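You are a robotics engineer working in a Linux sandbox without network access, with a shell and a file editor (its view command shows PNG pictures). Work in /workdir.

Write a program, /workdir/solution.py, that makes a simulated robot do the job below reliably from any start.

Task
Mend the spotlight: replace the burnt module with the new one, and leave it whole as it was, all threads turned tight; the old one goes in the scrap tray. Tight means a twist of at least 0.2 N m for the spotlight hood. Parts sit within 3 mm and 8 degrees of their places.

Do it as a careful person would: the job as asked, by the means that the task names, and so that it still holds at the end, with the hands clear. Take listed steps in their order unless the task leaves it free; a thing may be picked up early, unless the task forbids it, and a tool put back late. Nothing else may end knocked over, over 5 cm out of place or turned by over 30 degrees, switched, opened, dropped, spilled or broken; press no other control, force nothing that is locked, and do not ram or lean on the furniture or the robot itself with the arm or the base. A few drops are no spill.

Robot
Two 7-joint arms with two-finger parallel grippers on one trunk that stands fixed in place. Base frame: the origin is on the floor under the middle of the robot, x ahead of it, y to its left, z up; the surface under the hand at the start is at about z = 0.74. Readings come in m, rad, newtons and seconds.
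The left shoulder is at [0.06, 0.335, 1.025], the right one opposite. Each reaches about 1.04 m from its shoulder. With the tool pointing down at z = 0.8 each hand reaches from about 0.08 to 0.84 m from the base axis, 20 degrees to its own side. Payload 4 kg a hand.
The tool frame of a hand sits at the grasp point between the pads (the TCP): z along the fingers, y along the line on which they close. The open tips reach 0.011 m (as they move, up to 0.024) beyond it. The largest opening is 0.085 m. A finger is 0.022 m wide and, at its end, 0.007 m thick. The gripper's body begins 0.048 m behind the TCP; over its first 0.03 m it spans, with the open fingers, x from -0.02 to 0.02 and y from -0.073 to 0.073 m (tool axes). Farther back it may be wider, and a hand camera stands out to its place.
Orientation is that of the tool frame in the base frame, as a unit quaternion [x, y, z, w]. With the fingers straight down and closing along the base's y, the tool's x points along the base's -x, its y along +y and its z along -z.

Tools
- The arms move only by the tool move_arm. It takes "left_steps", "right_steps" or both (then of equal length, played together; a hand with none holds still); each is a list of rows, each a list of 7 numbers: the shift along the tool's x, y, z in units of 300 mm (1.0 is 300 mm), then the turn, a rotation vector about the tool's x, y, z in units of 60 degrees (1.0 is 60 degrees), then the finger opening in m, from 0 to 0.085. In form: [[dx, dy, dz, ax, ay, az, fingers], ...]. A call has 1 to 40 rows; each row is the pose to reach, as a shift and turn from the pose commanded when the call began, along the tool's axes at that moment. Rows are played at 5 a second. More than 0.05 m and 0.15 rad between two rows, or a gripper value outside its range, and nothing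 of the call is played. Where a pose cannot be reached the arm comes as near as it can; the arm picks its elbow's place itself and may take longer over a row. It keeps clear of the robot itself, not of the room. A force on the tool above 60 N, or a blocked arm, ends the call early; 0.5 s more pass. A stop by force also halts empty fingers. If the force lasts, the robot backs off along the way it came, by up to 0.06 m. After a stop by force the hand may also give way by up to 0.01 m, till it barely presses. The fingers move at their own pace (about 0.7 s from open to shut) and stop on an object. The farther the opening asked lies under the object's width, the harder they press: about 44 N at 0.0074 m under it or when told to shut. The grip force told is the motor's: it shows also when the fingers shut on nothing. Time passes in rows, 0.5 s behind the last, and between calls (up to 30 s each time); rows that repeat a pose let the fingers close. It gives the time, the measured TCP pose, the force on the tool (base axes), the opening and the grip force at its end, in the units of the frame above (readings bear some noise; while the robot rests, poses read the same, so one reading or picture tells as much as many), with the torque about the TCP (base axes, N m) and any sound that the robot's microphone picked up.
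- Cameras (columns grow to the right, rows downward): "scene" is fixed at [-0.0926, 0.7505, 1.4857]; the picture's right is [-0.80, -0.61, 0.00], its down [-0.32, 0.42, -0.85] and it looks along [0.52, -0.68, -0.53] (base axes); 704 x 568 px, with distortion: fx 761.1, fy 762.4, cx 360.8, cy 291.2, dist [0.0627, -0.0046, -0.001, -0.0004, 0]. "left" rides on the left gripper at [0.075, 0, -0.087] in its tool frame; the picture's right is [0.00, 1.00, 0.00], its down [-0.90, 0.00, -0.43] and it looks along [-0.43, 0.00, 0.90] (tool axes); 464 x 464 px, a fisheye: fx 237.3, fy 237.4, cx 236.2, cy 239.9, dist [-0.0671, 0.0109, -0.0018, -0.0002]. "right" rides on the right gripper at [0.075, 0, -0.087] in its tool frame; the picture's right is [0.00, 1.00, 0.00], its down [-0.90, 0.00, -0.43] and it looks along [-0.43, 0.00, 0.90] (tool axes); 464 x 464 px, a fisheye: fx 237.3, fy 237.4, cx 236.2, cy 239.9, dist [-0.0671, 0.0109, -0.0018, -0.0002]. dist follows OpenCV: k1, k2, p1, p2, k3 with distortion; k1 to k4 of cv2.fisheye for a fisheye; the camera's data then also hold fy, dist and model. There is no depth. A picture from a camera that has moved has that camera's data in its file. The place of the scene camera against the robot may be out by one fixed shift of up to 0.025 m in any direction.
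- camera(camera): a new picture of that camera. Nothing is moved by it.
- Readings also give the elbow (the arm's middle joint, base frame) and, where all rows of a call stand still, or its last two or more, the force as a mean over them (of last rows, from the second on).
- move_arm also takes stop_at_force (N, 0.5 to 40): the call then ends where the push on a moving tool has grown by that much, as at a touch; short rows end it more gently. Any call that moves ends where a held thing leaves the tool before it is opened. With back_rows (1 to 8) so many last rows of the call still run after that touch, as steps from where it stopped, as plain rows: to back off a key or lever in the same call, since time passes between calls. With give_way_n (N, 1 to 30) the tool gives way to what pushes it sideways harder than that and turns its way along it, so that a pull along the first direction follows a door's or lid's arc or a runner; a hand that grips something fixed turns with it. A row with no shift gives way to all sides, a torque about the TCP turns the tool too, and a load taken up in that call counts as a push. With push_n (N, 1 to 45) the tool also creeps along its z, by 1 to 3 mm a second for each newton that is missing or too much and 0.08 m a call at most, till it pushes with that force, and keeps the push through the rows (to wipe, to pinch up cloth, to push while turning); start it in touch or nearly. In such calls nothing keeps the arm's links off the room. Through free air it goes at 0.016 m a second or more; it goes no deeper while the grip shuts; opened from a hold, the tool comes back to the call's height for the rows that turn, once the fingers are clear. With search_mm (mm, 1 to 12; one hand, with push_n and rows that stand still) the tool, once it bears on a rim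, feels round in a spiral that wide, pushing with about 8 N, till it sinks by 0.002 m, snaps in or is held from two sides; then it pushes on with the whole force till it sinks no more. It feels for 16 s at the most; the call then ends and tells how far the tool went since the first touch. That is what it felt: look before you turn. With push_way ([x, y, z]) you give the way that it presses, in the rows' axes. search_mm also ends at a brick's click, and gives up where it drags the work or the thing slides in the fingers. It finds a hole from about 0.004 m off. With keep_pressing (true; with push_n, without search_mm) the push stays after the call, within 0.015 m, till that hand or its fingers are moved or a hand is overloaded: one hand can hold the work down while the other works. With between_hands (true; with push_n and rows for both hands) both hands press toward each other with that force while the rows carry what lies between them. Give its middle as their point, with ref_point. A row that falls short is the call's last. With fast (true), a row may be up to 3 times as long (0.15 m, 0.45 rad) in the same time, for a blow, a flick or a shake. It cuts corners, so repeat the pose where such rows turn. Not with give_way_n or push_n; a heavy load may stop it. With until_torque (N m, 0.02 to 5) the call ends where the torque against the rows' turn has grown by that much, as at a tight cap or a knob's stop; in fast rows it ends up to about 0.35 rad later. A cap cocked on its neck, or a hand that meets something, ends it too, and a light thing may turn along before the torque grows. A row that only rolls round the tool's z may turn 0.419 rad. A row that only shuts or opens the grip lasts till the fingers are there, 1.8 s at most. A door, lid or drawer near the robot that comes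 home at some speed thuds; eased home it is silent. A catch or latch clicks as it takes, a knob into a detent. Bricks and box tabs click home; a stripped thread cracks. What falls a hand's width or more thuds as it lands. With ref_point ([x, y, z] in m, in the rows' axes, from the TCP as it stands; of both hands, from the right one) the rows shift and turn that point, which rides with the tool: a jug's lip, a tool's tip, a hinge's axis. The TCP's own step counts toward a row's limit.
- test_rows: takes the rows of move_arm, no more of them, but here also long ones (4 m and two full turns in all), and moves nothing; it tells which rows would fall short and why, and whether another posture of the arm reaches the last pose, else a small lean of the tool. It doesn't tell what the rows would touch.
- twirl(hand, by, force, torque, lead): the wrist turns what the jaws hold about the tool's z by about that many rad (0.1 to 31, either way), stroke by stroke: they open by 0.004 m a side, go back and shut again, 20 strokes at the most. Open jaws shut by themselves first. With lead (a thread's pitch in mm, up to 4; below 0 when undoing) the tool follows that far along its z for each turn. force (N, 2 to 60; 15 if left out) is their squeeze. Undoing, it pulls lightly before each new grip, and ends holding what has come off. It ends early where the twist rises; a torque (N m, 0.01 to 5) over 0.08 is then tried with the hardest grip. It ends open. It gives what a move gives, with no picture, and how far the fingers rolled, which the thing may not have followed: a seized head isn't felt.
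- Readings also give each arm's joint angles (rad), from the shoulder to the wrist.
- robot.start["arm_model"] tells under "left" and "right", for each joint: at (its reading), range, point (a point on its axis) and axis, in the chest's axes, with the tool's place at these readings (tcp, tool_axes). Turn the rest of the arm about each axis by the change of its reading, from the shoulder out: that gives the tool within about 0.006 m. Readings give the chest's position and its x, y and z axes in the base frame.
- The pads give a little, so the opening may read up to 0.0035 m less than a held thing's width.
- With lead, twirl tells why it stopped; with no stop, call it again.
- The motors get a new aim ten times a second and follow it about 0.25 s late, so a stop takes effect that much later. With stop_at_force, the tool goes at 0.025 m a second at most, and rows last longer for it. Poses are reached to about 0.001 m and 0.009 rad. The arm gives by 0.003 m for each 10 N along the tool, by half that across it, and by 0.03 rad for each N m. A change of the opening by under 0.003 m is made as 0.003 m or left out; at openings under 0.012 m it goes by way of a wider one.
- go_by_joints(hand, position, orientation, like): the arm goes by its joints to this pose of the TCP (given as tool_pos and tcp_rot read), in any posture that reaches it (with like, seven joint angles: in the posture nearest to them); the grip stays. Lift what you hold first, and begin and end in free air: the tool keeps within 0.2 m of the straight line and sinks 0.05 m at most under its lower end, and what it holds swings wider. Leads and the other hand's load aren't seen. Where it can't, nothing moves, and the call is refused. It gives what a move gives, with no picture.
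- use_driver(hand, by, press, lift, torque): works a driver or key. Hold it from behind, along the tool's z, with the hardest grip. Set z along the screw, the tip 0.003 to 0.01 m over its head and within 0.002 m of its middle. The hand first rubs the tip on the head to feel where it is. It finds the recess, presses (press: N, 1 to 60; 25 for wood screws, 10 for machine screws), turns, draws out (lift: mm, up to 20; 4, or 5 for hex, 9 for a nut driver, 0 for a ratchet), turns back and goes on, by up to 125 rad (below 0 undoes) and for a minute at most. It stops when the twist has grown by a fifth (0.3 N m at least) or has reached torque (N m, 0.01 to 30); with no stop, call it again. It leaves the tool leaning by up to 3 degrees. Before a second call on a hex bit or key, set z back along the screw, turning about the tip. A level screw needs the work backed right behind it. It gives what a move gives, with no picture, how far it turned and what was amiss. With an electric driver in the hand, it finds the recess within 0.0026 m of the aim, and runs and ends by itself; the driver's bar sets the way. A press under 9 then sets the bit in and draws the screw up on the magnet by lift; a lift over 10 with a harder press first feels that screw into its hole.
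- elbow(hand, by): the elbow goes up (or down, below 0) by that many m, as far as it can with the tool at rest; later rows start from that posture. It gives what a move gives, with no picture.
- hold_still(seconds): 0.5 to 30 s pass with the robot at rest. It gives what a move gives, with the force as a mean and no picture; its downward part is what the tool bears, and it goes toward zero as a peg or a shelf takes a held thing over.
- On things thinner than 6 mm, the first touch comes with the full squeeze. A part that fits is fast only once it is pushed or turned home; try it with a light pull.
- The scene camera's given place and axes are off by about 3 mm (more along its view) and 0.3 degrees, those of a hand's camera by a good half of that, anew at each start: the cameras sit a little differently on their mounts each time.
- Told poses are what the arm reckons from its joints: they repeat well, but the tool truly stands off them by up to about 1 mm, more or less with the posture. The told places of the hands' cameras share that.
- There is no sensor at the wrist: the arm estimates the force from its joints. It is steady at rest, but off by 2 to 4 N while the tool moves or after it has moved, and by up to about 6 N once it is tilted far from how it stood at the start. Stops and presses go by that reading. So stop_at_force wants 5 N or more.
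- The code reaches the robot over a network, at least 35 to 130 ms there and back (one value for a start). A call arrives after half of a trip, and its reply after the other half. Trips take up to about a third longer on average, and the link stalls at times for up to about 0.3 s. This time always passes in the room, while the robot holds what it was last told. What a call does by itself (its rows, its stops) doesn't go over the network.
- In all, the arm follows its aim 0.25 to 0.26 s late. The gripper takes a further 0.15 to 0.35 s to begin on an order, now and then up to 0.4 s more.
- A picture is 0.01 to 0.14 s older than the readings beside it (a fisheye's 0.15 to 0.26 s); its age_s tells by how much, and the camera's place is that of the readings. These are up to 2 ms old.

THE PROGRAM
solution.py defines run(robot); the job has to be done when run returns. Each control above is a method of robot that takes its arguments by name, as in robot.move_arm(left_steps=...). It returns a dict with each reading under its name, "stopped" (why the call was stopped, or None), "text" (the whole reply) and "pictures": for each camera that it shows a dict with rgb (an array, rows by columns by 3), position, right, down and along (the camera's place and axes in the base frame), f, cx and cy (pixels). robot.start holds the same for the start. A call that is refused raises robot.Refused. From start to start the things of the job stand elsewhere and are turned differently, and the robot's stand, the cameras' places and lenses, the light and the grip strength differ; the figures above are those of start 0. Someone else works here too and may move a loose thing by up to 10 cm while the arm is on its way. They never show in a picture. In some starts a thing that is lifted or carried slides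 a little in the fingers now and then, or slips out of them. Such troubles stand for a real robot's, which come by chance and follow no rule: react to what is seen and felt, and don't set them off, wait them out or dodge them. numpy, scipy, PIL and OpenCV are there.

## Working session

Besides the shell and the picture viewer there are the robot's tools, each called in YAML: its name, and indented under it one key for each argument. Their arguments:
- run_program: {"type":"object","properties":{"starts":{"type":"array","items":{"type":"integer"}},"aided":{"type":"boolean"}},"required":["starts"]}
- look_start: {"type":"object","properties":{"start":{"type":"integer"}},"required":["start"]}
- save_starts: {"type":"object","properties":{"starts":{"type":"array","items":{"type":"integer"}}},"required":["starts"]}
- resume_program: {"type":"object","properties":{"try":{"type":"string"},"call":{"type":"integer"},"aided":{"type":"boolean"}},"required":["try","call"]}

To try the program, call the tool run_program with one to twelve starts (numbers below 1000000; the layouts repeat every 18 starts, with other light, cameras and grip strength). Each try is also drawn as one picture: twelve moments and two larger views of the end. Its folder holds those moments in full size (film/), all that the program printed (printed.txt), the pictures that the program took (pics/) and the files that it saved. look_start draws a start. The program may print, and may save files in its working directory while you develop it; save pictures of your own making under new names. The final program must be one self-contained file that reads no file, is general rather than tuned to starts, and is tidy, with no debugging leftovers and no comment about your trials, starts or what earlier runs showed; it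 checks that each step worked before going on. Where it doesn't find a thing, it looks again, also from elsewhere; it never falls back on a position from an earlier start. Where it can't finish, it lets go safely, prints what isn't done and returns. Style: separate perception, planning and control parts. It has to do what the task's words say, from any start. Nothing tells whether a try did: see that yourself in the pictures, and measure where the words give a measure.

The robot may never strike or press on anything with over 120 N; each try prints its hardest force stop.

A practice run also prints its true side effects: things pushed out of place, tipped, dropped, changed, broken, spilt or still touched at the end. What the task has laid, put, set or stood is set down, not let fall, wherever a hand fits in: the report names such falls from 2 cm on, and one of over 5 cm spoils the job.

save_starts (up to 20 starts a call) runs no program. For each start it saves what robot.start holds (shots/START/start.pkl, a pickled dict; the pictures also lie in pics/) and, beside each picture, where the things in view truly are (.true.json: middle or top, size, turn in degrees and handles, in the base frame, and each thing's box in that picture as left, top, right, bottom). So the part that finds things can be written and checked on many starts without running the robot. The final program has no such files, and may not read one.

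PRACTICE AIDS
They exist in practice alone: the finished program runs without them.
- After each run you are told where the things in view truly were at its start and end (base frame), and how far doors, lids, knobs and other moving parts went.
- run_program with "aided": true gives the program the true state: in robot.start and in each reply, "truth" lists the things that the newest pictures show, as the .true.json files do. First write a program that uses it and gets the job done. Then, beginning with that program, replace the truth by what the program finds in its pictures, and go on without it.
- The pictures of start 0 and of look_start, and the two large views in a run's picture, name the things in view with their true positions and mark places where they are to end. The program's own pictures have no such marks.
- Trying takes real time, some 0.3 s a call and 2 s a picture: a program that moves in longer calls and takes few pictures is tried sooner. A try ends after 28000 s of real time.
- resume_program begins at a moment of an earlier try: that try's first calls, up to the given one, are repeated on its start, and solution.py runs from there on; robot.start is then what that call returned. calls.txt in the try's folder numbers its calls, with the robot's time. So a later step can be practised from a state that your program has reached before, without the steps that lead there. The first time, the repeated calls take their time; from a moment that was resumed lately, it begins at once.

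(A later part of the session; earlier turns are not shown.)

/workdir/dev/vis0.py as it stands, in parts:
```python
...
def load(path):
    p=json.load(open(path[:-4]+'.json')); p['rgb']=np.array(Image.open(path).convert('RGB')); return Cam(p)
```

```bash
cd /workdir; cat dev/src/b_perception.py
```

```text
# ======================================================================================================
# Perception
# ======================================================================================================

TABLE_HUE = np.array([-0.67, -0.29])    # log(red / green) and log(blue / green) of the table top
WORKSPACE = np.array([0.57, 0.0, TABLE]), 0.58    # middle and half width of the square that is searched


def ramp(value, zero, one):
    return np.clip((value - zero) / (one - zero), 0, 1)


def circle(radius, height, angles):
    return np.stack([radius * np.cos(angles), radius * np.sin(angles), np.full(len(angles), height)], axis=-1)


def lattice(*ranges):
    return np.stack(np.meshgrid(*ranges, indexing="ij"), axis=-1).reshape(-1, len(ranges))


def around(half, step):
    count = round(half / step)
    return np.arange(-count, count + 1) * step


class View:
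    """A fisheye picture, its camera, and how well each pixel matches each of the colours on the bench."""

    def __init__(self, picture, correction):
        self.position = np.array(picture["position"]) + correction
        self.axes = np.array([picture["right"], picture["down"], picture["along"]])
        self.focal = np.array([picture["f"], picture["fy"]])
        self.centre = np.array([picture["cx"], picture["cy"]])
        self.distortion = picture["dist"]

        image = cv2.GaussianBlur(picture["rgb"].astype(np.float32), (0, 0), 0.8) + 6
        hue = np.log(image[..., [0, 2]] / image[..., [1]])
        greenish = (hue[..., 0] < -0.3) & (hue[..., 1] < -0.08) & (image[..., 1] > 50)
        level = 145.0
        if greenish.mean() > 0.02:
            hue += np.clip(TABLE_HUE - np.median(hue[greenish], axis=0), -0.1, 0.1).astype(np.float32) / 2
            level = np.median(image[..., 1][greenish])
        red, blue, light = hue[..., 0], hue[..., 1], image.max(axis=2) / np.float32(level)
        self.layers = {
            "table": ramp(red, -0.25, -0.42) * ramp(light, 0.15, 0.28),
            "plain": ramp(np.abs(red + 0.04), 0.26, 0.14) * ramp(blue, -0.22, -0.12) * ramp(light, 0.22, 0.36),
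            "dark": ramp(light, 0.4, 0.25),
            "yellow": ramp(blue, -0.08, -0.25) * ramp(red, -0.15, -0.03) * ramp(red, 0.4, 0.25),
            "brown": ramp(red, 0.04, 0.12) * ramp(red, 0.65, 0.45) * ramp(blue, -0.04, -0.12),
            "red": ramp(red, 0.4, 0.6),
            "lens": ramp(blue - red, 0.07, 0.14) * ramp(blue, -0.04, 0.01) * ramp(light, 0.8, 1.1),
            "light": np.log(image[..., 2] + 20),
            "edges": np.dstack([np.sqrt(image.mean(axis=2)) / 10, red * ramp(light, 0.1, 0.4),
                                blue * ramp(light, 0.1, 0.4) / 2]),
        }

    def project(self, points):
        local = (points - self.position) @ self.axes.T
        radius = np.hypot(local[..., 0], local[..., 1]) + 1e-12
        angle = np.arctan2(radius, local[..., 2])
        bent = angle * np.polyval([*self.distortion[::-1], 1], angle ** 2)
        return local[..., :2] * (bent / radius)[..., None] * self.focal + self.centre

    def sample(self, layer, points):
        """Values of a layer at an array of rows by columns of points.  "not" before its name inverts it."""
        if layer.startswith("not "):
            return 1 - self.sample(layer[4:], points)
        pixels = self.project(points).astype(np.float32)
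        return cv2.remap(self.layers[layer].astype(np.float32), pixels, None, cv2.INTER_LINEAR)

    def contrast(self, outside, inside):
        """How much of an edge there is between pairs of points, from 0 to 1."""
        return np.tanh(np.linalg.norm(self.sample("edges", outside) - self.sample("edges", inside), axis=-1) / 0.3)


class Plan:
    """A square grid on the bench, onto which pictures are laid out as seen from above."""

    def __init__(self, middle, half, step):
        self.step = step
        steps = around(half, step)
        self.points = (lattice(steps, steps, [0.0]) + at(middle, 0.0)).reshape(len(steps), len(steps), 3)

    def layer(self, view, name, z):
        return view.sample(name, self.points + z * UP)

    def ring_mean(self, values, inner, outer):
        steps = around(outer + self.step, self.step)
        distance = np.hypot(steps[:, None], steps[None])
        kernel = ramp(distance, outer + self.step / 2, outer - self.step / 2)
        if inner:
            kernel *= ramp(distance, inner - self.step / 2, inner + self.step / 2)
        return cv2.filter2D(values, -1, (kernel / kernel.sum()).astype(np.float32))

    def peak(self, values):
        index = np.unravel_index(np.argmax(values), values.shape)
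        return self.points[index], float(values[index])


# What a thing looks like from above: rings of (colour, height over its foot, radii, share that is enough).
LOOKS = {
    NEW: [("yellow", 0.014, 0, 0.0055, 0.9), ("plain", 0.011, 0.011, 0.019, 0.9)],
    OLD: [("brown", 0.011, 0.010, 0.019, 0.9), ("not brown", 0.011, 0.024, 0.029, 0.9)],
    OPTICS: [("lens", 0.027, 0, 0.019, 1.0), ("not lens", 0.027, 0.026, 0.031, 0.9)],
    HOOD: [("plain", 0.055, 0.0215, 0.0275, 1.0), ("not plain", 0.055, 0.010, 0.018, 0.7)],
    "lamp": [("plain", LAMP_TOP - TABLE, 0.0215, 0.0275, 1.0), ("lens", 0.108, 0, 0.014, 1.0),
             ("table", 0.0, 0.036, 0.044, 0.35), ("not table", 0.03, 0, 0.025, 0.8)],
}

# The circular edges of a thing: (radius, height over its foot).
RIMS = {
    NEW: [(0.0208, 0.011), (0.0068, 0.014)],
    OLD: [(0.0208, 0.011)],
    OPTICS: [(0.0235, 0.031)],
    HOOD: [(0.029, 0.055), (0.020, 0.055)],
    "neck": [(0.0255, 0.0)],
}


def spot(views, looks, base, middle, half):
    """The place near `middle` that best matches the looks, and how well it does, from 0 to 1."""
    plan = Plan(middle, half, 0.002 if half > 0.1 else 0.001)
    scores = []
    for view in views:
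        score = 1.0
        for colour, height, inner, outer, enough in looks:
            score = score * np.minimum(1, plan.ring_mean(plan.layer(view, colour, base + height), inner, outer) / enough)
        scores.append(score)
    place, score = plan.peak(0.7 * np.max(scores, axis=0) + 0.3 * np.mean(scores, axis=0))
    return at(place, base), score


def rim_strength(view, rims, feet, blur):
    """How much of an edge lies on the rims of a thing, for each of several places of its foot."""
    angles = np.linspace(0, 2 * np.pi, 64, endpoint=False)
    outside, inside = (np.vstack([circle(radius + side * blur, height, angles) for radius, height in rims])
                       for side in (1, -1))
    weights = np.repeat([radius for radius, _ in rims], len(angles))
    return view.contrast(feet[:, None] + outside, feet[:, None] + inside) @ weights / weights.sum()


def fit_rims(view, rims, foot, sideways=0.004, upwards=0.0):
    """Refine the place of a thing's foot by its rims.  Return it and the strength of the rims."""
    towards_camera = view.position - foot - rims[0][1] * UP
    directions = np.array([[1, 0, 0], [0, 1, 0], towards_camera / towards_camera[2]])
    for step, blur in ((0.0008, 0.001), (0.0003, 0.0007), (0.0001, 0.0006)):
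        feet = foot + lattice(around(sideways, step), around(sideways, step), around(upwards, 2 * step)) @ directions
        strength = rim_strength(view, rims, feet, blur)
        foot = feet[np.argmax(strength)]
        sideways, upwards = 1.2 * step, 3 * step * (upwards > 0)
    return foot, float(strength.max())


def dark_pair(views, middle, heights, size):
    """Direction of the line through two dark spots (holes or pins) on either side of `middle`, and their depth."""
    angles = np.arange(360) * rad(1)
    profile = 0.0
    for view in views:
        points = np.array([middle + circle(PIN_OFFSET + shift, height, angles)
                           for height in heights for shift in (-size / 2, 0, size / 2)])
        light = view.sample("light", points).mean(axis=0)
        profile = profile + ndimage.grey_closing(light, size=45, mode="wrap") - light
    folded = ndimage.gaussian_filter1d(np.sqrt(profile.reshape(2, -1) / len(views) + 0.01).sum(axis=0), 3, mode="wrap")
    near = np.argmax(folded) + np.arange(-12, 13)
    weights = np.maximum(folded[near % 180] - (folded.max() + np.median(folded)) / 2, 0)
    return rad(near @ weights / max(weights.sum(), 1e-9)), float(folded.max() - np.median(folded))


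def find_heading(views, axis):
    """The direction from the lamp's axis to its driver box, and how well the box shows, from 0 to 1."""
    def top(headings, across, along):
        local = lattice(across, along) + [BOX_OFFSET, 0]
        turned = (local[:, 0] + 1j * local[:, 1]) * np.exp(1j * headings[:, None])
        return at(axis, BOX_TOP) + np.stack([turned.real, turned.imag, np.zeros(turned.shape)], axis=-1)

    def edges(view, headings):
        along, across = around(0.045, 0.005), around(0.012, 0.004)
        sides = [np.hstack([top(headings, np.array([-1, 1]) * (BOX_WIDTH / 2 + gap), along),
                            top(headings, across, np.array([-1, 1]) * (BOX_LENGTH / 2 + gap))]) for gap in (1e-3, -1e-3)]
        return view.contrast(*sides).mean(axis=1)

    headings = rad(np.arange(-180, 180, 1.0))
    points = top(headings, around(0.015, 0.005), around(0.047, 0.005))
    shows = np.mean([(view.sample("plain", points) - 2 * view.sample("table", points)).mean(axis=1)
                     for view in views], axis=0)
    headings = headings[np.argmax(shows)] + rad(around(10, 0.25))
    strength = np.mean([edges(view, headings) for view in views], axis=0)
    return float(headings[np.argmax(strength)]), float(shows.max())


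def find_tray(views, middle, half):
    """The tray near `middle`, or None.  What a hand hides of it counts neither for nor against a place."""
    plan = Plan(middle, half, 0.003)
    evidence = np.mean([plan.layer(view, "red", TRAY_RIM) - plan.layer(view, "table", TRAY_RIM) for view in views],
                       axis=0)
    offsets = lattice(around(0.1, plan.step), around(0.1, plan.step))
    best = -np.inf, None
    for angle in rad(np.arange(0, 180, 3)):
        beyond = np.max(np.abs(offsets @ np.array([unit(angle), unit(angle + np.pi / 2)])[:, :2].T)
                        - np.array(TRAY_SIZE) / 2, axis=1)
        kernel = ramp(beyond, 0.0015, -0.0015).reshape(int(np.sqrt(len(offsets))), -1)
        place, score = plan.peak(cv2.filter2D(evidence, -1, (kernel / kernel.sum()).astype(np.float32)))
        if score > best[0]:
            best = score, Tray(at(place, TABLE), float(angle))
    return best[1] if best[0] > 0.35 else None


def map_table(views, posts):
    """Points of bare table, and points on the outline of what stands on it besides the known posts."""
    plan = Plan(*WORKSPACE, 0.005)
    bare = np.any([plan.layer(view, "table", TABLE) > 0.5 for view in views], axis=0)
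    taken = np.zeros_like(bare)
    for view in views:
        hidden = np.zeros(bare.shape, np.uint8)
        for x, y, top, radius in posts:
            scale = (view.position[2] - TABLE) / (view.position[2] - top)
            ends = np.array([[x, y], view.position[:2] + scale * ([x, y] - view.position[:2])])
            first, last = np.round((ends - plan.points[0, 0, :2]) / plan.step).astype(int)[:, ::-1].tolist()
            cv2.line(hidden, first, last, 1, int(2 * (scale * radius + 0.014) / plan.step))
        taken |= (plan.layer(view, "plain", TABLE) > 0.5) & (hidden == 0)
    taken = ndimage.binary_closing(ndimage.binary_opening(taken & ~bare, np.ones((3, 3))), np.ones((5, 5)))
    outline = taken & ~ndimage.binary_erosion(taken)
    return plan.points[ndimage.distance_transform_edt(bare) * plan.step > 0.04], plan.points[outline][::2, :2]


def calibrate(views, frames, axis):
    """From views of the hood at several wrist rolls: the lamp's axis, and the camera's true offset in tool axes."""
    seen = np.array([fit_rims(view, RIMS[HOOD], at(axis, HOOD.seat), 0.005, 0.006)[0] for view in views])
    terms = np.vstack([np.hstack([np.eye(3)[:, :2], -frame]) for frame in frames])
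    measured = (seen - HOOD.seat * UP).ravel()
    solution = np.linalg.lstsq(terms, measured, rcond=None)[0]
    return at(solution[:2], TABLE), solution[2:], float(np.abs(terms @ solution - measured).max())
```

```bash
cd /workdir; cat dev/src/c_planning.py; cat dev/src/d_control.py
```

```text
# ======================================================================================================
# Planning
# ======================================================================================================

WRIST_TO_TCP = 0.3095
FULL_STRETCH = 0.724    # shoulder to wrist, with the elbow still a little bent
EASY_STRETCH = 0.70
TRAVEL = 0.905          # TCP height at which a held hood clears the lamp
AMPLE = 0.025           # more clearance than this is no better
HOLD_LEAN = rad(35)
STROKE = rad(170), rad(290)    # wrist rolls between which the camera keeps away from the holding hand


@dataclass(frozen=True)
class Side:
    """Where an arm stands and what it reaches."""
    name: str
    sign: int

    @property
    def shoulder(self):
        return np.array([0.06, 0.335 * self.sign, 1.025])

    def outward(self, point):
        return bearing(point - self.shoulder)

    def pose(self, point, roll=rad(20), lean=0.0):
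        """The wrist can roll from about 0 to 300 degrees, counted from the arm's own direction."""
        return Pose(point, self.outward(point) + self.sign * roll, lean)

    def roll(self, pose):
        return self.sign * (pose.yaw - self.outward(pose.position))

    def stretch(self, pose):
        return float(np.linalg.norm(pose.backed(WRIST_TO_TCP).position - self.shoulder))

    def posture(self, pose):
        """Rough joint angles of the elbow-up posture at a pose."""
        angles = [-self.sign * self.outward(pose.position), 0.5, -0.2, 1.4, 0.1, 1.3, 2.9 - self.roll(pose)]
        return [float(angle) for angle in angles]


LEFT, RIGHT = Side("left", 1), Side("right", -1)


def hand_spheres(pose, opening):
    """The hand as spheres: rows of x, y, z, radius."""
    half = opening / 2
    fingers = np.array([[0, half + 0.006, 0.008, 0.013], [0, half + 0.016, -0.025, 0.017],
                        [0, 0.053, -0.065, 0.023]])
    body = np.array([[0.078, 0, -0.095, 0.033], [0, 0, -0.10, 0.045], [0, 0, -0.17, 0.05], [0, 0, -0.25, 0.05]])
    spheres = np.vstack([fingers, fingers * [1, -1, 1, 1], body])
    spheres[:, :3] = pose.position + spheres[:, :3] @ pose.frame.T
    return spheres


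def block_posts(centre, angle, size, top, radius=0.012):
    """A rectangular block as upright posts: rows of x, y, top, radius."""
    steps = [np.linspace(-1, 1, int(edge / 0.015) + 1) * (edge / 2 - radius) for edge in size]
    return np.array([[*(centre + a * unit(angle) + b * unit(angle + np.pi / 2))[:2], top, radius]
                     for a in steps[0] for b in steps[1]])


def box_posts(lamp):
    return block_posts(lamp.box, lamp.heading, (BOX_WIDTH, BOX_LENGTH), BOX_TOP)


def post_clearance(spheres, posts):
    if len(posts) == 0:
        return 1.0
    beside = np.linalg.norm(spheres[:, None, :2] - posts[None, :, :2], axis=2) - posts[None, :, 3]
    above = spheres[:, None, 2] - posts[None, :, 2]
    gaps = np.where(above > 0, np.hypot(np.maximum(beside, 0), above), beside)
    return float((gaps - spheres[:, None, 3]).min())


class Bench:
    """What is known to stand on the table, and the plans that follow from it."""

    def __init__(self, lamp, tray, loose, border):
        self.lamp = lamp
        self.tray = tray
        self.loose = loose       # part -> place of its foot on the table
        self.border = border     # points at which the bare table ends: its edges, the leaflet
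        self.lamp_top = LAMP_TOP
        self.holding_hand = None

    def posts(self, without=()):
        posts = [[[*place[:2], TABLE + part.height + 0.003, part.radius]]
                 for part, place in self.loose.items() if part not in without]
        if "lamp" not in without:
            posts += [[[*self.lamp.axis[:2], self.lamp_top, HOOD.radius]], box_posts(self.lamp)]
        if "tray" not in without:
            posts.append(block_posts(self.tray.centre, self.tray.angle, TRAY_SIZE, TRAY_RIM))
        return np.vstack(posts) if posts else np.zeros((0, 4))

    def clearance(self, spheres, without=()):
        """Least gap between the spheres and the things.  What stands at the border leans away from the table."""
        beside = np.linalg.norm(spheres[:, None, :2] - self.border[None], axis=2).min(axis=1)
        gaps = [post_clearance(spheres, self.posts(without)),
                (beside + 0.35 * (spheres[:, 2] - TABLE) - spheres[:, 3]).min()]
        if self.holding_hand is not None:
            other = hand_spheres(self.holding_hand, BOX_WIDTH)
            between = np.linalg.norm(spheres[:, None, :3] - other[None, :, :3], axis=2)
            gaps.append((between - spheres[:, None, 3] - other[None, :, 3]).min())
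        return float(min(gaps))

    def hand_clearance(self, pose, opening, without=()):
        return min(AMPLE, self.clearance(hand_spheres(pose, opening), without))

    def choose_roles(self):
        """Return the working side, the holding side and the heading to which the lamp is turned for them."""
        options = []
        for worker, holder in ((RIGHT, LEFT), (LEFT, RIGHT)):
            stretch = worker.stretch(Pose(at(self.lamp.axis, TRAVEL), 0.0))
            for turn in rad(np.arange(-150, 151, 5)):
                lamp = replace(self.lamp, heading=self.lamp.heading + turn)
                hold = holding_pose(holder, lamp)
                if not rad(-10) <= holder.roll(hold) <= rad(50):
                    continue
                swept = np.vstack([box_posts(replace(lamp, heading=heading))
                                   for heading in np.linspace(self.lamp.heading, lamp.heading, 12)])
                swept[:, 2] = TABLE
                spheres = np.vstack([hand_spheres(hold, 0.056), swept])
                room = self.clearance(spheres, without=("lamp", NEW))
                in_the_way = self.clearance(spheres, without=("lamp",)) < min(room, AMPLE)
                cost = (abs(turn) + 0.4 * (abs(turn) > 0.01) + 0.7 * in_the_way + 100 * max(0, AMPLE - room)
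                        + 30 * max(0, stretch - 0.69) + 100 * max(0, holder.stretch(hold.backed(0.07)) - EASY_STRETCH)
                        + 100 * (stretch > FULL_STRETCH) + 100 * (room < 0.002))
                options.append((cost, worker, holder, lamp.heading, in_the_way))
        return min(options, key=lambda option: option[0])[1:]

    def grasps(self, side, part, foot, without=()):
        """All ways to take a part whose foot is at a place, as pairs of cost and pose."""
        options = []
        for lean in rad([0, 8, 16, 24, 32]):
            for roll in rad(np.arange(10, 301, 10) if lean == 0 else np.arange(0, 31, 10)):
                pose = grasp_pose(side, part, foot, roll, lean)
                if side.stretch(pose.shifted(0.05 * UP)) <= FULL_STRETCH:
                    room = self.hand_clearance(pose, part.opening, without=(part, *without))
                    options.append((100 * (AMPLE - room) + 2 * lean + 10 * (room < 0.002), pose))
        return options

    def best_grasp(self, side, part, foot, present_yaw, without=()):
        """The cheapest grasp and its cost; the cost is infinite where there is none."""
        options = [(cost + 0.05 * abs(pose.yaw - present_yaw), pose)
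                   for cost, pose in self.grasps(side, part, foot, without)]
        return min(options, key=lambda option: option[0], default=(np.inf, None))

    def parking_place(self, part, sides, near, keep_clear=np.zeros((0, 4))):
        """A bare place on the table where each of the sides can put and take the part."""
        places = [np.array([x, y, TABLE]) for x in np.arange(0.32, 0.70, 0.02) for y in np.arange(-0.44, 0.45, 0.02)]
        places.sort(key=lambda place: apart(place, near) + 0.5 * place[0])
        best = None
        for place in places:
            poses = [grasp_pose(side, part, place) for side in sides]
            if any(side.stretch(pose.level(TRAVEL)) > EASY_STRETCH for side, pose in zip(sides, poses)):
                continue
            halo = np.array([[*place, 0.045]])
            room = min(self.clearance(halo, without=(part,)), post_clearance(halo, keep_clear),
                       *(self.hand_clearance(pose, part.opening, without=(part,)) for pose in poses))
            if room >= AMPLE:
                return place
            if best is None or room > best[0]:
                best = room, place
        if best is None or best[0] < 0:
            raise Trouble(f"there is no room on the table for the {part.name}")
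        return best[1]


def grasp_pose(side, part, foot, roll=rad(20), lean=0.0):
    """The pose at which the pads lie on the part's sides."""
    pose = side.pose(foot + part.grip * UP, roll, lean)
    return pose.shifted(-min(part.grip - part.height / 2, 0.02) * np.tan(lean) * unit(pose.yaw))


def holding_pose(side, lamp):
    """The pose at which a hand holds the near end of the driver box, leaning away from the lamp."""
    yaw = wrap(lamp.heading - side.sign * np.pi / 2)
    return Pose(at(lamp.box - 0.045 * unit(yaw), 0.77), yaw, HOLD_LEAN)


# ======================================================================================================
# Control
# ======================================================================================================

class Link:
    """The robot and its newest readings."""

    def __init__(self, robot):
        self.robot = robot
        self.readings = robot.start

    def call(self, control, **arguments):
        try:
            reply = getattr(self.robot, control)(**arguments)
        except self.robot.Refused as refusal:
            raise Trouble(f"{control} was refused: {refusal}") from refusal
        if "left_tool_pos" in reply:
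            self.readings = reply
        return reply


class Arm:
    """One arm.  It keeps track of the commanded pose, from which the rows of a move are counted."""

    def __init__(self, link, side):
        self.link = link
        self.side = side
        self.opening = 0.085
        self.aim = side.pose(self.position)
        self.adopt_measured_pose()

    def reading(self, name):
        return np.array(self.link.readings[f"{self.side.name}_{name}"])

    position = property(lambda self: self.reading("tool_pos"))
    frame = property(lambda self: Rotation.from_quat(self.reading("tcp_rot")).as_matrix())
    force = property(lambda self: self.reading("wrist_force"))
    twist = property(lambda self: float(self.reading("wrist_torque")[2]))
    width = property(lambda self: float(self.reading("gripper_width")))

    def adopt_measured_pose(self):
        yaw = self.aim.yaw + wrap(bearing(self.frame[:, 1]) - np.pi / 2 - self.aim.yaw)
        self.aim = Pose(self.position, yaw, self.aim.lean)
        self.aim_frame = self.frame

    def is_at(self, pose, tolerance=0.004):
        askew = Rotation.from_matrix(self.frame @ pose.frame.T).magnitude()
        return np.linalg.norm(self.position - pose.position) < tolerance and askew < 0.06

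    def play(self, way, **options):
        """Play poses as the rows of one call.  Return why it was stopped, or None."""
        rows = [[*map(float, self.aim_frame.T @ (pose.position - self.aim.position) / 0.3),
                 *map(float, Rotation.from_matrix(self.aim_frame.T @ pose.frame).as_rotvec() / (np.pi / 3)),
                 float(self.opening)] for pose in way]
        stopped = self.link.call("move_arm", **{f"{self.side.name}_steps": rows}, **options)["stopped"]
        start, end = self.aim, way[-1]
        if not stopped:
            self.aim, self.aim_frame = end, end.frame
        elif "on the row's line" in stopped and start.yaw == end.yaw:
            line = end.position - start.position
            self.aim = start.towards(end, np.clip((self.position - start.position) @ line / (line @ line), 0, 1))
        else:
            self.adopt_measured_pose()
        return stopped

    def move(self, *poses, opening=None, step=0.04, turn=None, **options):
        """Set the fingers, then go through the poses on straight lines.  Return why it was stopped, or None."""
        way, last = [], self.aim
        if opening is not None and opening != self.opening:
            self.opening = opening
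            way.append(last)
        for pose in poses:
            distance = np.linalg.norm(pose.position - last.position)
            only_rolls = distance < 1e-6 and pose.lean == last.lean == 0 and np.allclose(self.aim_frame[2, :2], 0)
            angle = np.hypot(pose.yaw - last.yaw, pose.lean - last.lean)
            count = max(1, int(np.ceil(max(distance / step, angle / (turn or (0.4 if only_rolls else 0.135))))))
            way += [last.towards(pose, (k + 1) / count) for k in range(count)] + [pose]
            last = pose
        while way:
            count = min(40, next((k for k, pose in enumerate(way) if abs(pose.yaw - self.aim.yaw) > 2.9), len(way)))
            stopped = self.play(way[:count], **options)
            if stopped:
                return stopped
            way = way[count:]
        return None

    def go(self, *poses, **options):
        """Move through free air and make sure that the hand arrived."""
        for attempt in range(2):
            stopped = self.move(*poses, **options)
            if stopped:
                raise Trouble(f"the {self.side.name} arm was {stopped}")
            if self.is_at(poses[-1]):
                return
            self.adopt_measured_pose()
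            poses = poses[-1:]
        raise Trouble(f"the {self.side.name} hand did not get to {np.round(poses[-1].position, 3)}")

    def travel(self, goal, height=TRAVEL, opening=None):
        """Rise to a height, go across and come down on the goal."""
        start = self.aim.level(max(height, self.aim.position[2]))
        over = goal.level(max(height, goal.position[2]))
        way = [start] if start.position[2] > self.aim.position[2] + 0.002 else []
        spare = over.yaw - start.yaw
        spare -= np.clip(spare, *(np.array([-1, 1]) * (0.3 + 3.3 * apart(start.position, over.position))))
        if spare and start.lean == 0:
            way += [(way or [self.aim])[0].turned(spare)]
        way += [over] + ([goal] if over.position[2] > goal.position[2] else [])
        self.go(*way, opening=opening)

    def settle(self, pose, tolerance=0.0004):
        """Go to a pose and take out what the joints' friction leaves over."""
        self.go(pose)
        for attempt in range(2):
            error = at(pose.position - self.position, 0.0)
            if np.linalg.norm(error) < tolerance:
                return
            self.move(self.aim.shifted(error))

    def lower(self, z, force=6, step=0.003):
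        """Go straight down to a height.  Return whether something was touched on the way."""
        return self.move(self.aim.level(z), step=step, stop_at_force=force) is not None

    def set_fingers(self, opening):
        self.opening = opening
        self.play([self.aim] * 2)

    def take_posture(self, pose):
        """Go to a pose with the elbow up and the wrist in the middle of its range."""
        self.link.call("go_by_joints", hand=self.side.name, position=[float(x) for x in pose.position],
                       orientation=[float(x) for x in Rotation.from_matrix(pose.frame).as_quat()],
                       like=self.side.posture(pose))
        self.aim, self.aim_frame = pose, pose.frame
        if not self.is_at(pose):
            self.adopt_measured_pose()
            raise Trouble(f"the {self.side.name} arm did not get into its posture")

    def withdraw(self):
        self.travel(self.side.pose(np.array([0.36, 0.33 * self.side.sign, 0.98])), height=0.92)
```

```bash
cd /workdir; cat dev/src/x_truthjob.py; cat dev/ev.py; cat dev/showlog.py
```

```text
import pickle
np.set_printoptions(suppress=True, precision=4)
NAME={HOOD:'spotlight hood',OPTICS:'reflector',OLD:'burnt module',NEW:'module'}
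class DevLink(Link):
    def __init__(s,robot):
        super().__init__(robot); s.truth={}; s.log=[]; s.calls=[]; s.note(robot.start)
    def note(s,rep):
        s.seen={t['name']:t for t in rep.get('truth',[]) if 'centre' in t}; s.truth.update(s.seen)
    def call(s,control,**kw):
        rep=super().call(control,**kw); s.note(rep)
        ex=[l for l in rep['text'].split('\n') if not l.startswith(('left','right','chest','time','taken','stopped: stopped in row','stopped in row'))]
        if ex: print('  !!',s.readings['time'],ex)
        if rep['stopped'] and 'as much as was asked' not in rep['stopped']: print('  STOP',s.readings['time'],rep['stopped'])
        s.calls.append(dict(control=control,read=s.read(),truth=s.seen,stopped=rep['stopped']))
        return rep
    def read(s): return {k:v for k,v in s.readings.items() if k not in('pictures','truth','text','arm_model')}
    def pic(s,arm,tag):
        p=s.call('camera',camera=arm.side.name)['pictures'][arm.side.name]
        s.log.append(dict(tag=tag,cam=arm.side.name,pic=p,read=s.read(),truth=s.seen,known=dict(s.truth)))
    def pos(s,n): return np.array(s.truth[NAME.get(n,n)]['centre'])
    def lamp(s):
        d=rad(s.truth['spotlight body']['yaw']+90); return Lamp(at(s.pos('spotlight body')-0.0335*unit(d),TABLE),d)
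    def tray(s): return Tray(at(s.pos('scrap tray'),TABLE),rad(s.truth['scrap tray']['yaw']))
def run(robot):
    L=DevLink(robot)
    try: job(L)
    except Trouble as t: print('TROUBLE',L.readings['time'],t)
    finally:
        pickle.dump(L.log,open('log.pkl','wb')); pickle.dump(L.calls,open('calls.pkl','wb'))
class Lost(Exception): pass
def job(L):
    A={s:Arm(L,s) for s in(LEFT,RIGHT)}
    def say(*a): print('%.0f'%L.readings['time'],*a)
    todo=list(A.values())
    for k in range(4):
        if not todo: break
        a=todo.pop(0)
        try: a.take_posture(Pose(np.array([0.54,0.18*a.side.sign,1.03]),0.0,rad(18))); say('posture',a.side.name,a.reading('joint angles'))
        except Trouble as t: say(t); todo.append(a)
    for a in A.values(): L.pic(a,'survey')
    lf=L.truth['leaflet']; e=unit(rad(lf['yaw'])); n=np.array([-e[1],e[0],0]); n*=np.sign(n[0])
    border=np.array([(np.array(lf['centre'])-n*0.0965+e*k)[:2] for k in np.arange(-.21,.211,0.01)]+[[0.22,y] for y in np.arange(-.5,.5,0.01)])
    B=Bench(L.lamp(),L.tray(),{NEW:at(L.pos(NEW),TABLE)},border); d0=B.lamp.heading
    ws,hs,d,way=B.choose_roles(); w,h=A[ws],A[hs]; say('worker',ws.name,np.degrees([d0,d]),way)
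    def inhand(a,part,tag):
        t=L.truth[NAME[part]]; say('   hand',tag,part.name,np.round(1000*a.frame.T@(L.pos(part)-a.position),1),'tilt',t['tilt'],'yaw',round(np.degrees(wrap(rad(t['yaw'])-a.aim.yaw))),a.width)
    def check(a,part):
        if abs(a.width-2*part.radius)>0.004: raise Lost()
    def take(a,part,base,choose=None,tag=''):
        for k in range(5):
            foot=at(B.loose[part] if base==TABLE else B.lamp.axis,base)
            pose=choose(foot) if choose else B.best_grasp(a.side,part,foot,a.aim.yaw,without=() if base==TABLE else ('lamp',))[1]
            if pose is None: raise Trouble('no grasp')
            up=pose.level(base+part.height+0.045)
            a.travel(up,height=TRAVEL if apart(a.aim.position,up.position)>0.02 else 0,opening=part.opening); L.pic(a,tag+'_look')
            seen=at(L.pos(part),base)
            if base==TABLE: B.loose[part]=seen
            if apart(seen,foot)>0.01: say('MOVED',part.name,foot,seen); continue
            if L.truth[NAME[part]]['tilt']>10: raise Trouble('tilted '+str(L.truth[NAME[part]]))
            pose=pose.shifted(seen-foot); a.go(pose.shifted(0.015*UP),pose,step=0.02); L.pic(a,tag+'_at')
            if apart(L.pos(part),seen)>0.004: say('MOVED LATE',part.name,seen,L.pos(part)); a.go(up); continue
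            a.set_fingers(part.squeeze); inhand(a,part,'shut')
            a.move(a.aim.shifted(0.015*UP),step=0.008); a.move(a.aim.shifted(0.015*UP)); L.pic(a,tag+'_up'); inhand(a,part,'up')
            try: check(a,part)
            except Lost: say('LOST at lift',L.truth[NAME[part]]); a.set_fingers(part.opening); continue
            B.loose.pop(part,None); return a.aim
        raise Trouble('could not take '+part.name)
    def carry(a,part,goal,height=TRAVEL):
        try: a.travel(goal,height)
        except Trouble as t:
            if 'left the tool' in str(t): raise Lost()
            raise
        inhand(a,part,'carried'); check(a,part)
    def put(a,part,foot,tag,lean=0.0,opening=None,height=TRAVEL):
        pose=grasp_pose(a.side,part,foot,rad(20),lean); carry(a,part,pose.shifted(0.015*UP),height); L.pic(a,tag+'_low')
        hit=a.lower(pose.position[2]-0.006); say('put',tag,hit,round(a.position[2]-pose.position[2],4),a.width)
        a.move(a.aim.level(foot[2]+part.height+0.045),opening=opening or part.opening); L.pic(a,tag+'_put'); B.loose[part]=at(L.pos(part),TABLE)
    def lost(a,part):
        say('LOST',part.name); L.pic(a,'lost'); a.set_fingers(0.085); a.move(a.aim.level(0.95)); L.pic(a,'lost'); say(L.truth); B.loose[part]=at(L.pos(part),TABLE)
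    def park(a,part,sides,tag,near=None,lean=0.0,keep=np.zeros((0,4)),height=TRAVEL):
        try: put(a,part,B.parking_place(part,sides,B.lamp.axis if near is None else near,keep),tag,lean,height=height)
        except Lost: lost(a,part)
    def turn_lamp(d):
        by=d-B.lamp.heading
        for k in range(3):
            c=B.lamp.axis; pose=ws.pose(at(c,0.9),rad(150)).turned(-by/2) if k==0 else replace(pose,position=at(c,0.9))
            w.travel(pose,opening=0.085); L.pic(w,'preturn'); B.lamp=L.lamp()
            if apart(c,B.lamp.axis)<0.01: break
            say('LAMP MOVED',c,B.lamp.axis)
        pose=replace(pose,position=at(B.lamp.axis,0.847)); w.go(pose.level(0.88),pose,step=0.02)
        y0=L.truth['spotlight hood']['yaw']-L.truth['spotlight body']['yaw']
        w.go(pose.turned(by),opening=0.0,turn=0.1); tw=w.twist; w.go(w.aim.level(0.9),opening=0.08); L.pic(w,'turned'); B.lamp=L.lamp()
        say('turned',np.degrees([d,B.lamp.heading]),tw,'rel',y0,L.truth['spotlight hood']['yaw']-L.truth['spotlight body']['yaw'])
    P=Bench(replace(B.lamp,heading=d),B.tray,B.loose,border); P.holding_hand=holding_pose(hs,P.lamp)
    def handy(): return sum(c<0.8 and p.lean==0 for c,p in P.grasps(ws,NEW,B.loose[NEW]))>=14
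    if way or not handy():
        fs=min((LEFT,RIGHT),key=lambda s:B.best_grasp(s,NEW,B.loose[NEW],0)[0]+0.3*(s is not ws)); f=A[fs]; say('fetch',fs.name)
        A[LEFT if fs is RIGHT else RIGHT].withdraw()
        pose=take(f,NEW,TABLE,tag='fetch'); B.holding_hand=P.holding_hand
        keep=np.vstack([box_posts(replace(B.lamp,heading=x)) for x in np.linspace(d0,d,10)]+[[[*B.lamp.axis[:2],0.8,0.07]]])
        spot=B.parking_place(NEW,{fs,ws},B.lamp.axis,keep); B.holding_hand=None
        try: put(f,NEW,spot,'fetch',pose.lean)
        except Lost: lost(f,NEW)
        if f is h: h.withdraw()
    else: h.withdraw()
    if abs(d-d0)>0.01: turn_lamp(d)
    w.travel(ws.pose(at(B.lamp.axis,0.91),STROKE[0]+0.5),opening=0.085); L.pic(w,'lamp'); B.lamp=L.lamp()
    for k in range(3):
        hp=holding_pose(hs,B.lamp); h.travel(hp.backed(0.07),height=0.92,opening=0.056); L.pic(h,'prehold')
        if apart(L.lamp().axis,B.lamp.axis)<0.005: break
        say('LAMP MOVED',B.lamp,L.lamp()); B.lamp=L.lamp()
    h.go(hp,step=0.015); h.set_fingers(0.0); say('hold',h.width,h.force,h.reading('joint angles')); B.holding_hand=hp
    for r in (290,50,170):
        w.travel(ws.pose(at(B.lamp.axis,0.905),rad(r))); L.pic(w,'calib'); say('calib',w.reading('joint angles'))
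    B.lamp=L.lamp(); c=B.lamp.axis
    lo,hi=sorted(ws.pose(c,r).yaw for r in STROKE)
    w.go(Pose(at(c,0.905),lo)); w.go(Pose(at(c,0.847),lo),step=0.02); L.pic(w,'athood')
    for k in range(16):
        w.move(Pose(w.aim.position+UP*PITCH/3,hi),opening=0.0); say('undo',w.twist,h.twist,w.force,h.force,w.width,L.pos(HOOD),L.truth['spotlight hood']['yaw'])
        if k>=7:
            z=w.aim.position[2]; f0=w.force; st=w.lower(z+0.006,force=7,step=0.002); say('pull',st,w.position[2]-z,w.force-f0,L.pos(HOOD))
            if not st: break
            w.move(w.aim.level(z))
        w.go(replace(w.aim,yaw=lo),opening=0.068)
    else: raise Trouble('hood stuck')
    L.pic(w,'hood0'); inhand(w,HOOD,'off'); w.move(w.aim.level(TRAVEL),step=0.015); L.pic(w,'hood_up'); inhand(w,HOOD,'up'); B.lamp_top=0.85
    park(w,HOOD,[ws],'hood')
    take(w,OPTICS,OPTICS.seat,tag='optics'); B.lamp_top=0.822; park(w,OPTICS,[ws],'optics',height=0.88)
    take(w,OLD,OLD.seat,tag='old'); B.lamp_top=0.815; say('old yaw',L.truth['burnt module']['yaw'],L.truth['spotlight body']['yaw'])
    park(w,OLD,{ws,LEFT},'old',height=0.88)
    plan={}
    def aligned(foot):
        delta=rad(L.truth['spotlight body']['yaw']-L.truth['module']['yaw'])
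        seats=[(cst,p) for cst,p in B.grasps(ws,NEW,at(c,NEW.seat),('lamp',)) if p.lean==0]; best=None
        for cst,p in B.grasps(ws,NEW,foot):
            if p.lean: continue
            for n in range(-3,4):
                q=Pose(at(c,NEW.seat+NEW.grip),p.yaw+delta+n*np.pi)
                if not rad(10)<=ws.roll(q)<=rad(300): continue
                k=cst+100*(AMPLE-B.hand_clearance(q,NEW.opening,('lamp',)))+0.05*(abs(p.yaw-w.aim.yaw)+abs(q.yaw-p.yaw))
                if best is None or k<best[0]: best=k,p,q
        if best is None: raise Trouble('module out of reach')
        plan['yaw']=best[2].yaw; say('aligned',round(best[0],2),np.degrees([ws.roll(best[1]),ws.roll(best[2])])); return best[1]
    def seat(part,yaw,rise,tag,hover):
        z=part.seat+part.grip
        carry(w,part,Pose(at(c,z+hover),yaw),0.89); L.pic(w,tag+'_over')
        for k in range(4):
            t=L.lamp().axis-(L.pos(part)-w.position)
            if part is NEW: yaw=w.aim.yaw+wrap(rad(L.truth['spotlight body']['yaw']-L.truth['module']['yaw']),np.pi)
            try: w.settle(Pose(at(t,z+rise+0.005),yaw))
            except Trouble as e:
                if 'left the tool' in str(e): raise Lost()
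                raise
            L.pic(w,tag+'_near'); inhand(w,part,'near'); check(w,part)
            w.lower(z-0.006,force=6 if part is not NEW else 10,step=0.002); say('seat',tag,round(w.position[2]-z,4),L.pos(part),w.width)
            if L.truth[NAME[part]]['foot_top_z'][0]<part.seat+(0.0015 if part is not HOOD else 0.008): return
            w.move(w.aim.level(z+rise+0.005))
        raise Trouble('not seated')
    def fit(part,choose,rise,tag,hover):
        for k in range(3):
            take(w,part,TABLE,choose,tag)
            try: seat(part,plan['yaw'] if part is NEW else hi if part is HOOD else B.best_grasp(ws,part,at(c,part.seat),w.aim.yaw,('lamp',))[1].yaw,rise,tag,hover); return
            except Lost: lost(w,part)
        raise Trouble('fit')
    fit(NEW,aligned,0.007,'new',0.08); w.move(w.aim.level(0.864),opening=0.062); L.pic(w,'new_done'); B.lamp_top=0.822
    fit(OPTICS,None,0.003,'optics2',0.07); w.move(w.aim.level(0.895),opening=0.068); L.pic(w,'optics_done'); B.lamp_top=0.85
    fit(HOOD,None,0.05,'hood2',0.063); L.pic(w,'hood2_down'); B.lamp_top=LAMP_TOP; say('hood on',w.twist,h.twist)
    h0=h.twist; total=0; free=None
    for k in range(16):
        y0=w.aim.yaw; st=w.move(Pose(w.aim.position-UP*PITCH*(y0-lo)/2/np.pi,lo),opening=0.0,turn=0.1,until_torque=0.4); total+=y0-w.aim.yaw
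        say('do',bool(st),round(np.degrees(total)),w.twist,round(h.twist-h0,2),w.force,h.force,L.pos(HOOD),L.truth['spotlight hood']['yaw']-L.truth['spotlight body']['yaw'])
        if free is None: free=w.twist
        if w.twist-free>0.3 and h.twist-h0<-0.2: break
        if w.aim.yaw-lo<0.2: w.go(Pose(at(c,w.aim.position[2]),hi),opening=0.068)
    for k in range(3):
        w.move(w.aim.turned(-0.015)); say('tight',w.twist,round(h.twist-h0,2),L.truth['spotlight hood']['yaw']-L.truth['spotlight body']['yaw'])
    w.move(w.aim.level(0.9),opening=0.08); say('free',w.twist,round(h.twist-h0,2)); L.pic(w,'hood_done')
    h.go(hp.backed(0.07),opening=0.056,step=0.02); h.withdraw(); B.holding_hand=None; B.lamp=L.lamp()
    if abs(d-d0)>0.01: turn_lamp(d0)
    le=A[LEFT]
    if w is not le: w.withdraw()
    for k in range(3):
        take(le,OLD,TABLE,tag='old2')
        try:
            for j in range(3):
                t=B.tray.centre; pose=LEFT.pose(at(t-0.04*unit(LEFT.outward(t)),0.87)); carry(le,OLD,pose); L.pic(le,'tray'); B.tray=L.tray()
                if apart(t,B.tray.centre)<0.01: break
                say('TRAY MOVED',t,B.tray.centre)
            put(le,OLD,at(B.tray.centre,TRAY_FLOOR),'tray',opening=0.054,height=0.85); break
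        except Lost: lost(le,OLD)
    le.withdraw(); say('end',[(n,t['centre'],t['yaw'],t['tilt']) for n,t in L.truth.items()])
import pickle,glob,time,sys,collections
for f in 'a_common b_perception c_planning'.split(): exec(open(f'/workdir/dev/src/{f}.py').read())
np.set_printoptions(suppress=True,precision=2,linewidth=200)
from PIL import Image
def logs(pat='012_*'):
    for r in sorted(glob.glob('/workdir/runs/'+pat)):
        try: L=pickle.load(open(r+'/log.pkl','rb'))
        except FileNotFoundError: continue
        yield r.split('/')[-1],L
def frame(e): return Rotation.from_quat(e['read'][e['cam']+'_tcp_rot']).as_matrix()
def tcp(e): return np.array(e['read'][e['cam']+'_tool_pos'])
def tlamp(T):
    b=T['spotlight body']; d=rad(b['yaw']+90); return Lamp(at(np.array(b['centre'])-0.0335*unit(d),TABLE),d)
Z=np.zeros(3)
import sys,pickle,numpy as np
from PIL import Image,ImageDraw
# showlog.py out cols scale crop(x0,y0,x1,y1) run:tag ...
out,cols,sc=sys.argv[1],int(sys.argv[2]),float(sys.argv[3]); crop=eval(sys.argv[4]); ims=[]; C={}
for a in sys.argv[5:]:
    r,tags=a.split(':')
    if r not in C: C={r:pickle.load(open(f'runs/{r}/log.pkl','rb'))}
    for t in tags.split(','):
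        es=[(int(t),C[r][int(t)])] if t.isdigit() else [(i,e) for i,e in enumerate(C[r]) if e['tag']==t]
        for i,e in es:
            im=Image.fromarray(e['pic']['rgb']).crop(crop); im=im.resize((int(im.width*sc),int(im.height*sc)),Image.BICUBIC)
            ImageDraw.Draw(im).text((2,2),f"{r[4:]} {i} {e['tag']}",fill=(255,255,0)); ims.append(im)
w,h=ims[0].size; M=Image.new('RGB',(w*cols,h*((len(ims)+cols-1)//cols)))
for k,i in enumerate(ims): M.paste(i,((k%cols)*w,(k//cols)*h))
M.save(out)
```

```bash
cd /workdir; python3 - <<'E'
import json
L=json.load(open('dev/layouts.json'))
print(type(L), len(L))
k=list(L)[0] if isinstance(L,dict) else 0
print(json.dumps(L[k])[:2500])
E
ls runs/012_start0 runs/012_start0/pics | head -40; cat shots/0/*.true.json | head -c 100; ls shots/0
```

```text
<class 'list'> 18
{"spotlight body": {"name": "spotlight body", "centre": [0.549, -0.03, 0.777], "size": [0.1, 0.125, 0.075], "yaw": -18.0, "tilt": 0, "foot_top_z": [0.74, 0.815], "box": [116, 216, 184, 272]}, "module": {"name": "module", "centre": [0.564, -0.197, 0.747], "size": [0.042, 0.042, 0.014], "yaw": 76.0, "tilt": 0, "foot_top_z": [0.74, 0.754], "box": [79, 233, 95, 252]}, "spotlight lens": {"name": "spotlight lens", "centre": [0.538, -0.062, 0.844], "size": [0.047, 0.047, 0.012], "yaw": -18.0, "tilt": 0, "foot_top_z": [0.837, 0.85], "box": [101, 248, 121, 268]}, "spotlight hood": {"name": "spotlight hood", "centre": [0.538, -0.062, 0.827], "size": [0.058, 0.058, 0.055], "yaw": -18.0, "tilt": 0, "foot_top_z": [0.8, 0.855], "box": [96, 228, 138, 276]}, "scrap tray": {"name": "scrap tray", "centre": [0.547, 0.182, 0.756], "size": [0.13, 0.11, 0.032], "yaw": -100.0, "tilt": 0, "foot_top_z": [0.74, 0.772], "box": [220, 203, 300, 271]}}
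runs/012_start0:
calls.pkl
calls.txt
film
film.png
log.pkl
pics
printed.txt
solution.py

runs/012_start0/pics:
000_left.json
000_left.png
000_right.json
000_right.png
000_scene.json
000_scene.png
003_left.json
003_left.png
004_right.json
004_right.png
010_right.json
010_right.png
012_left.json
012_left.png
017_right.json
017_right.png
021_right.json
021_right.png
023_right.json
023_right.png
027_right.json
027_right.png
058_right.json
058_right.png
060_right.json
060_right.png
063_right.json
063_right.png
066_right.json
pics
start.pklcat: 'shots/0/*.true.json': No such file or directory
```

```bash
cd /workdir; python3 dev/showlog.py /tmp/a.png 4 0.8 "(0,0,464,464)" 012_start0:survey,lamp,calib,athood,hood0,hood_up,optics_look,old_look,new_look
```

```text
(no output)
```

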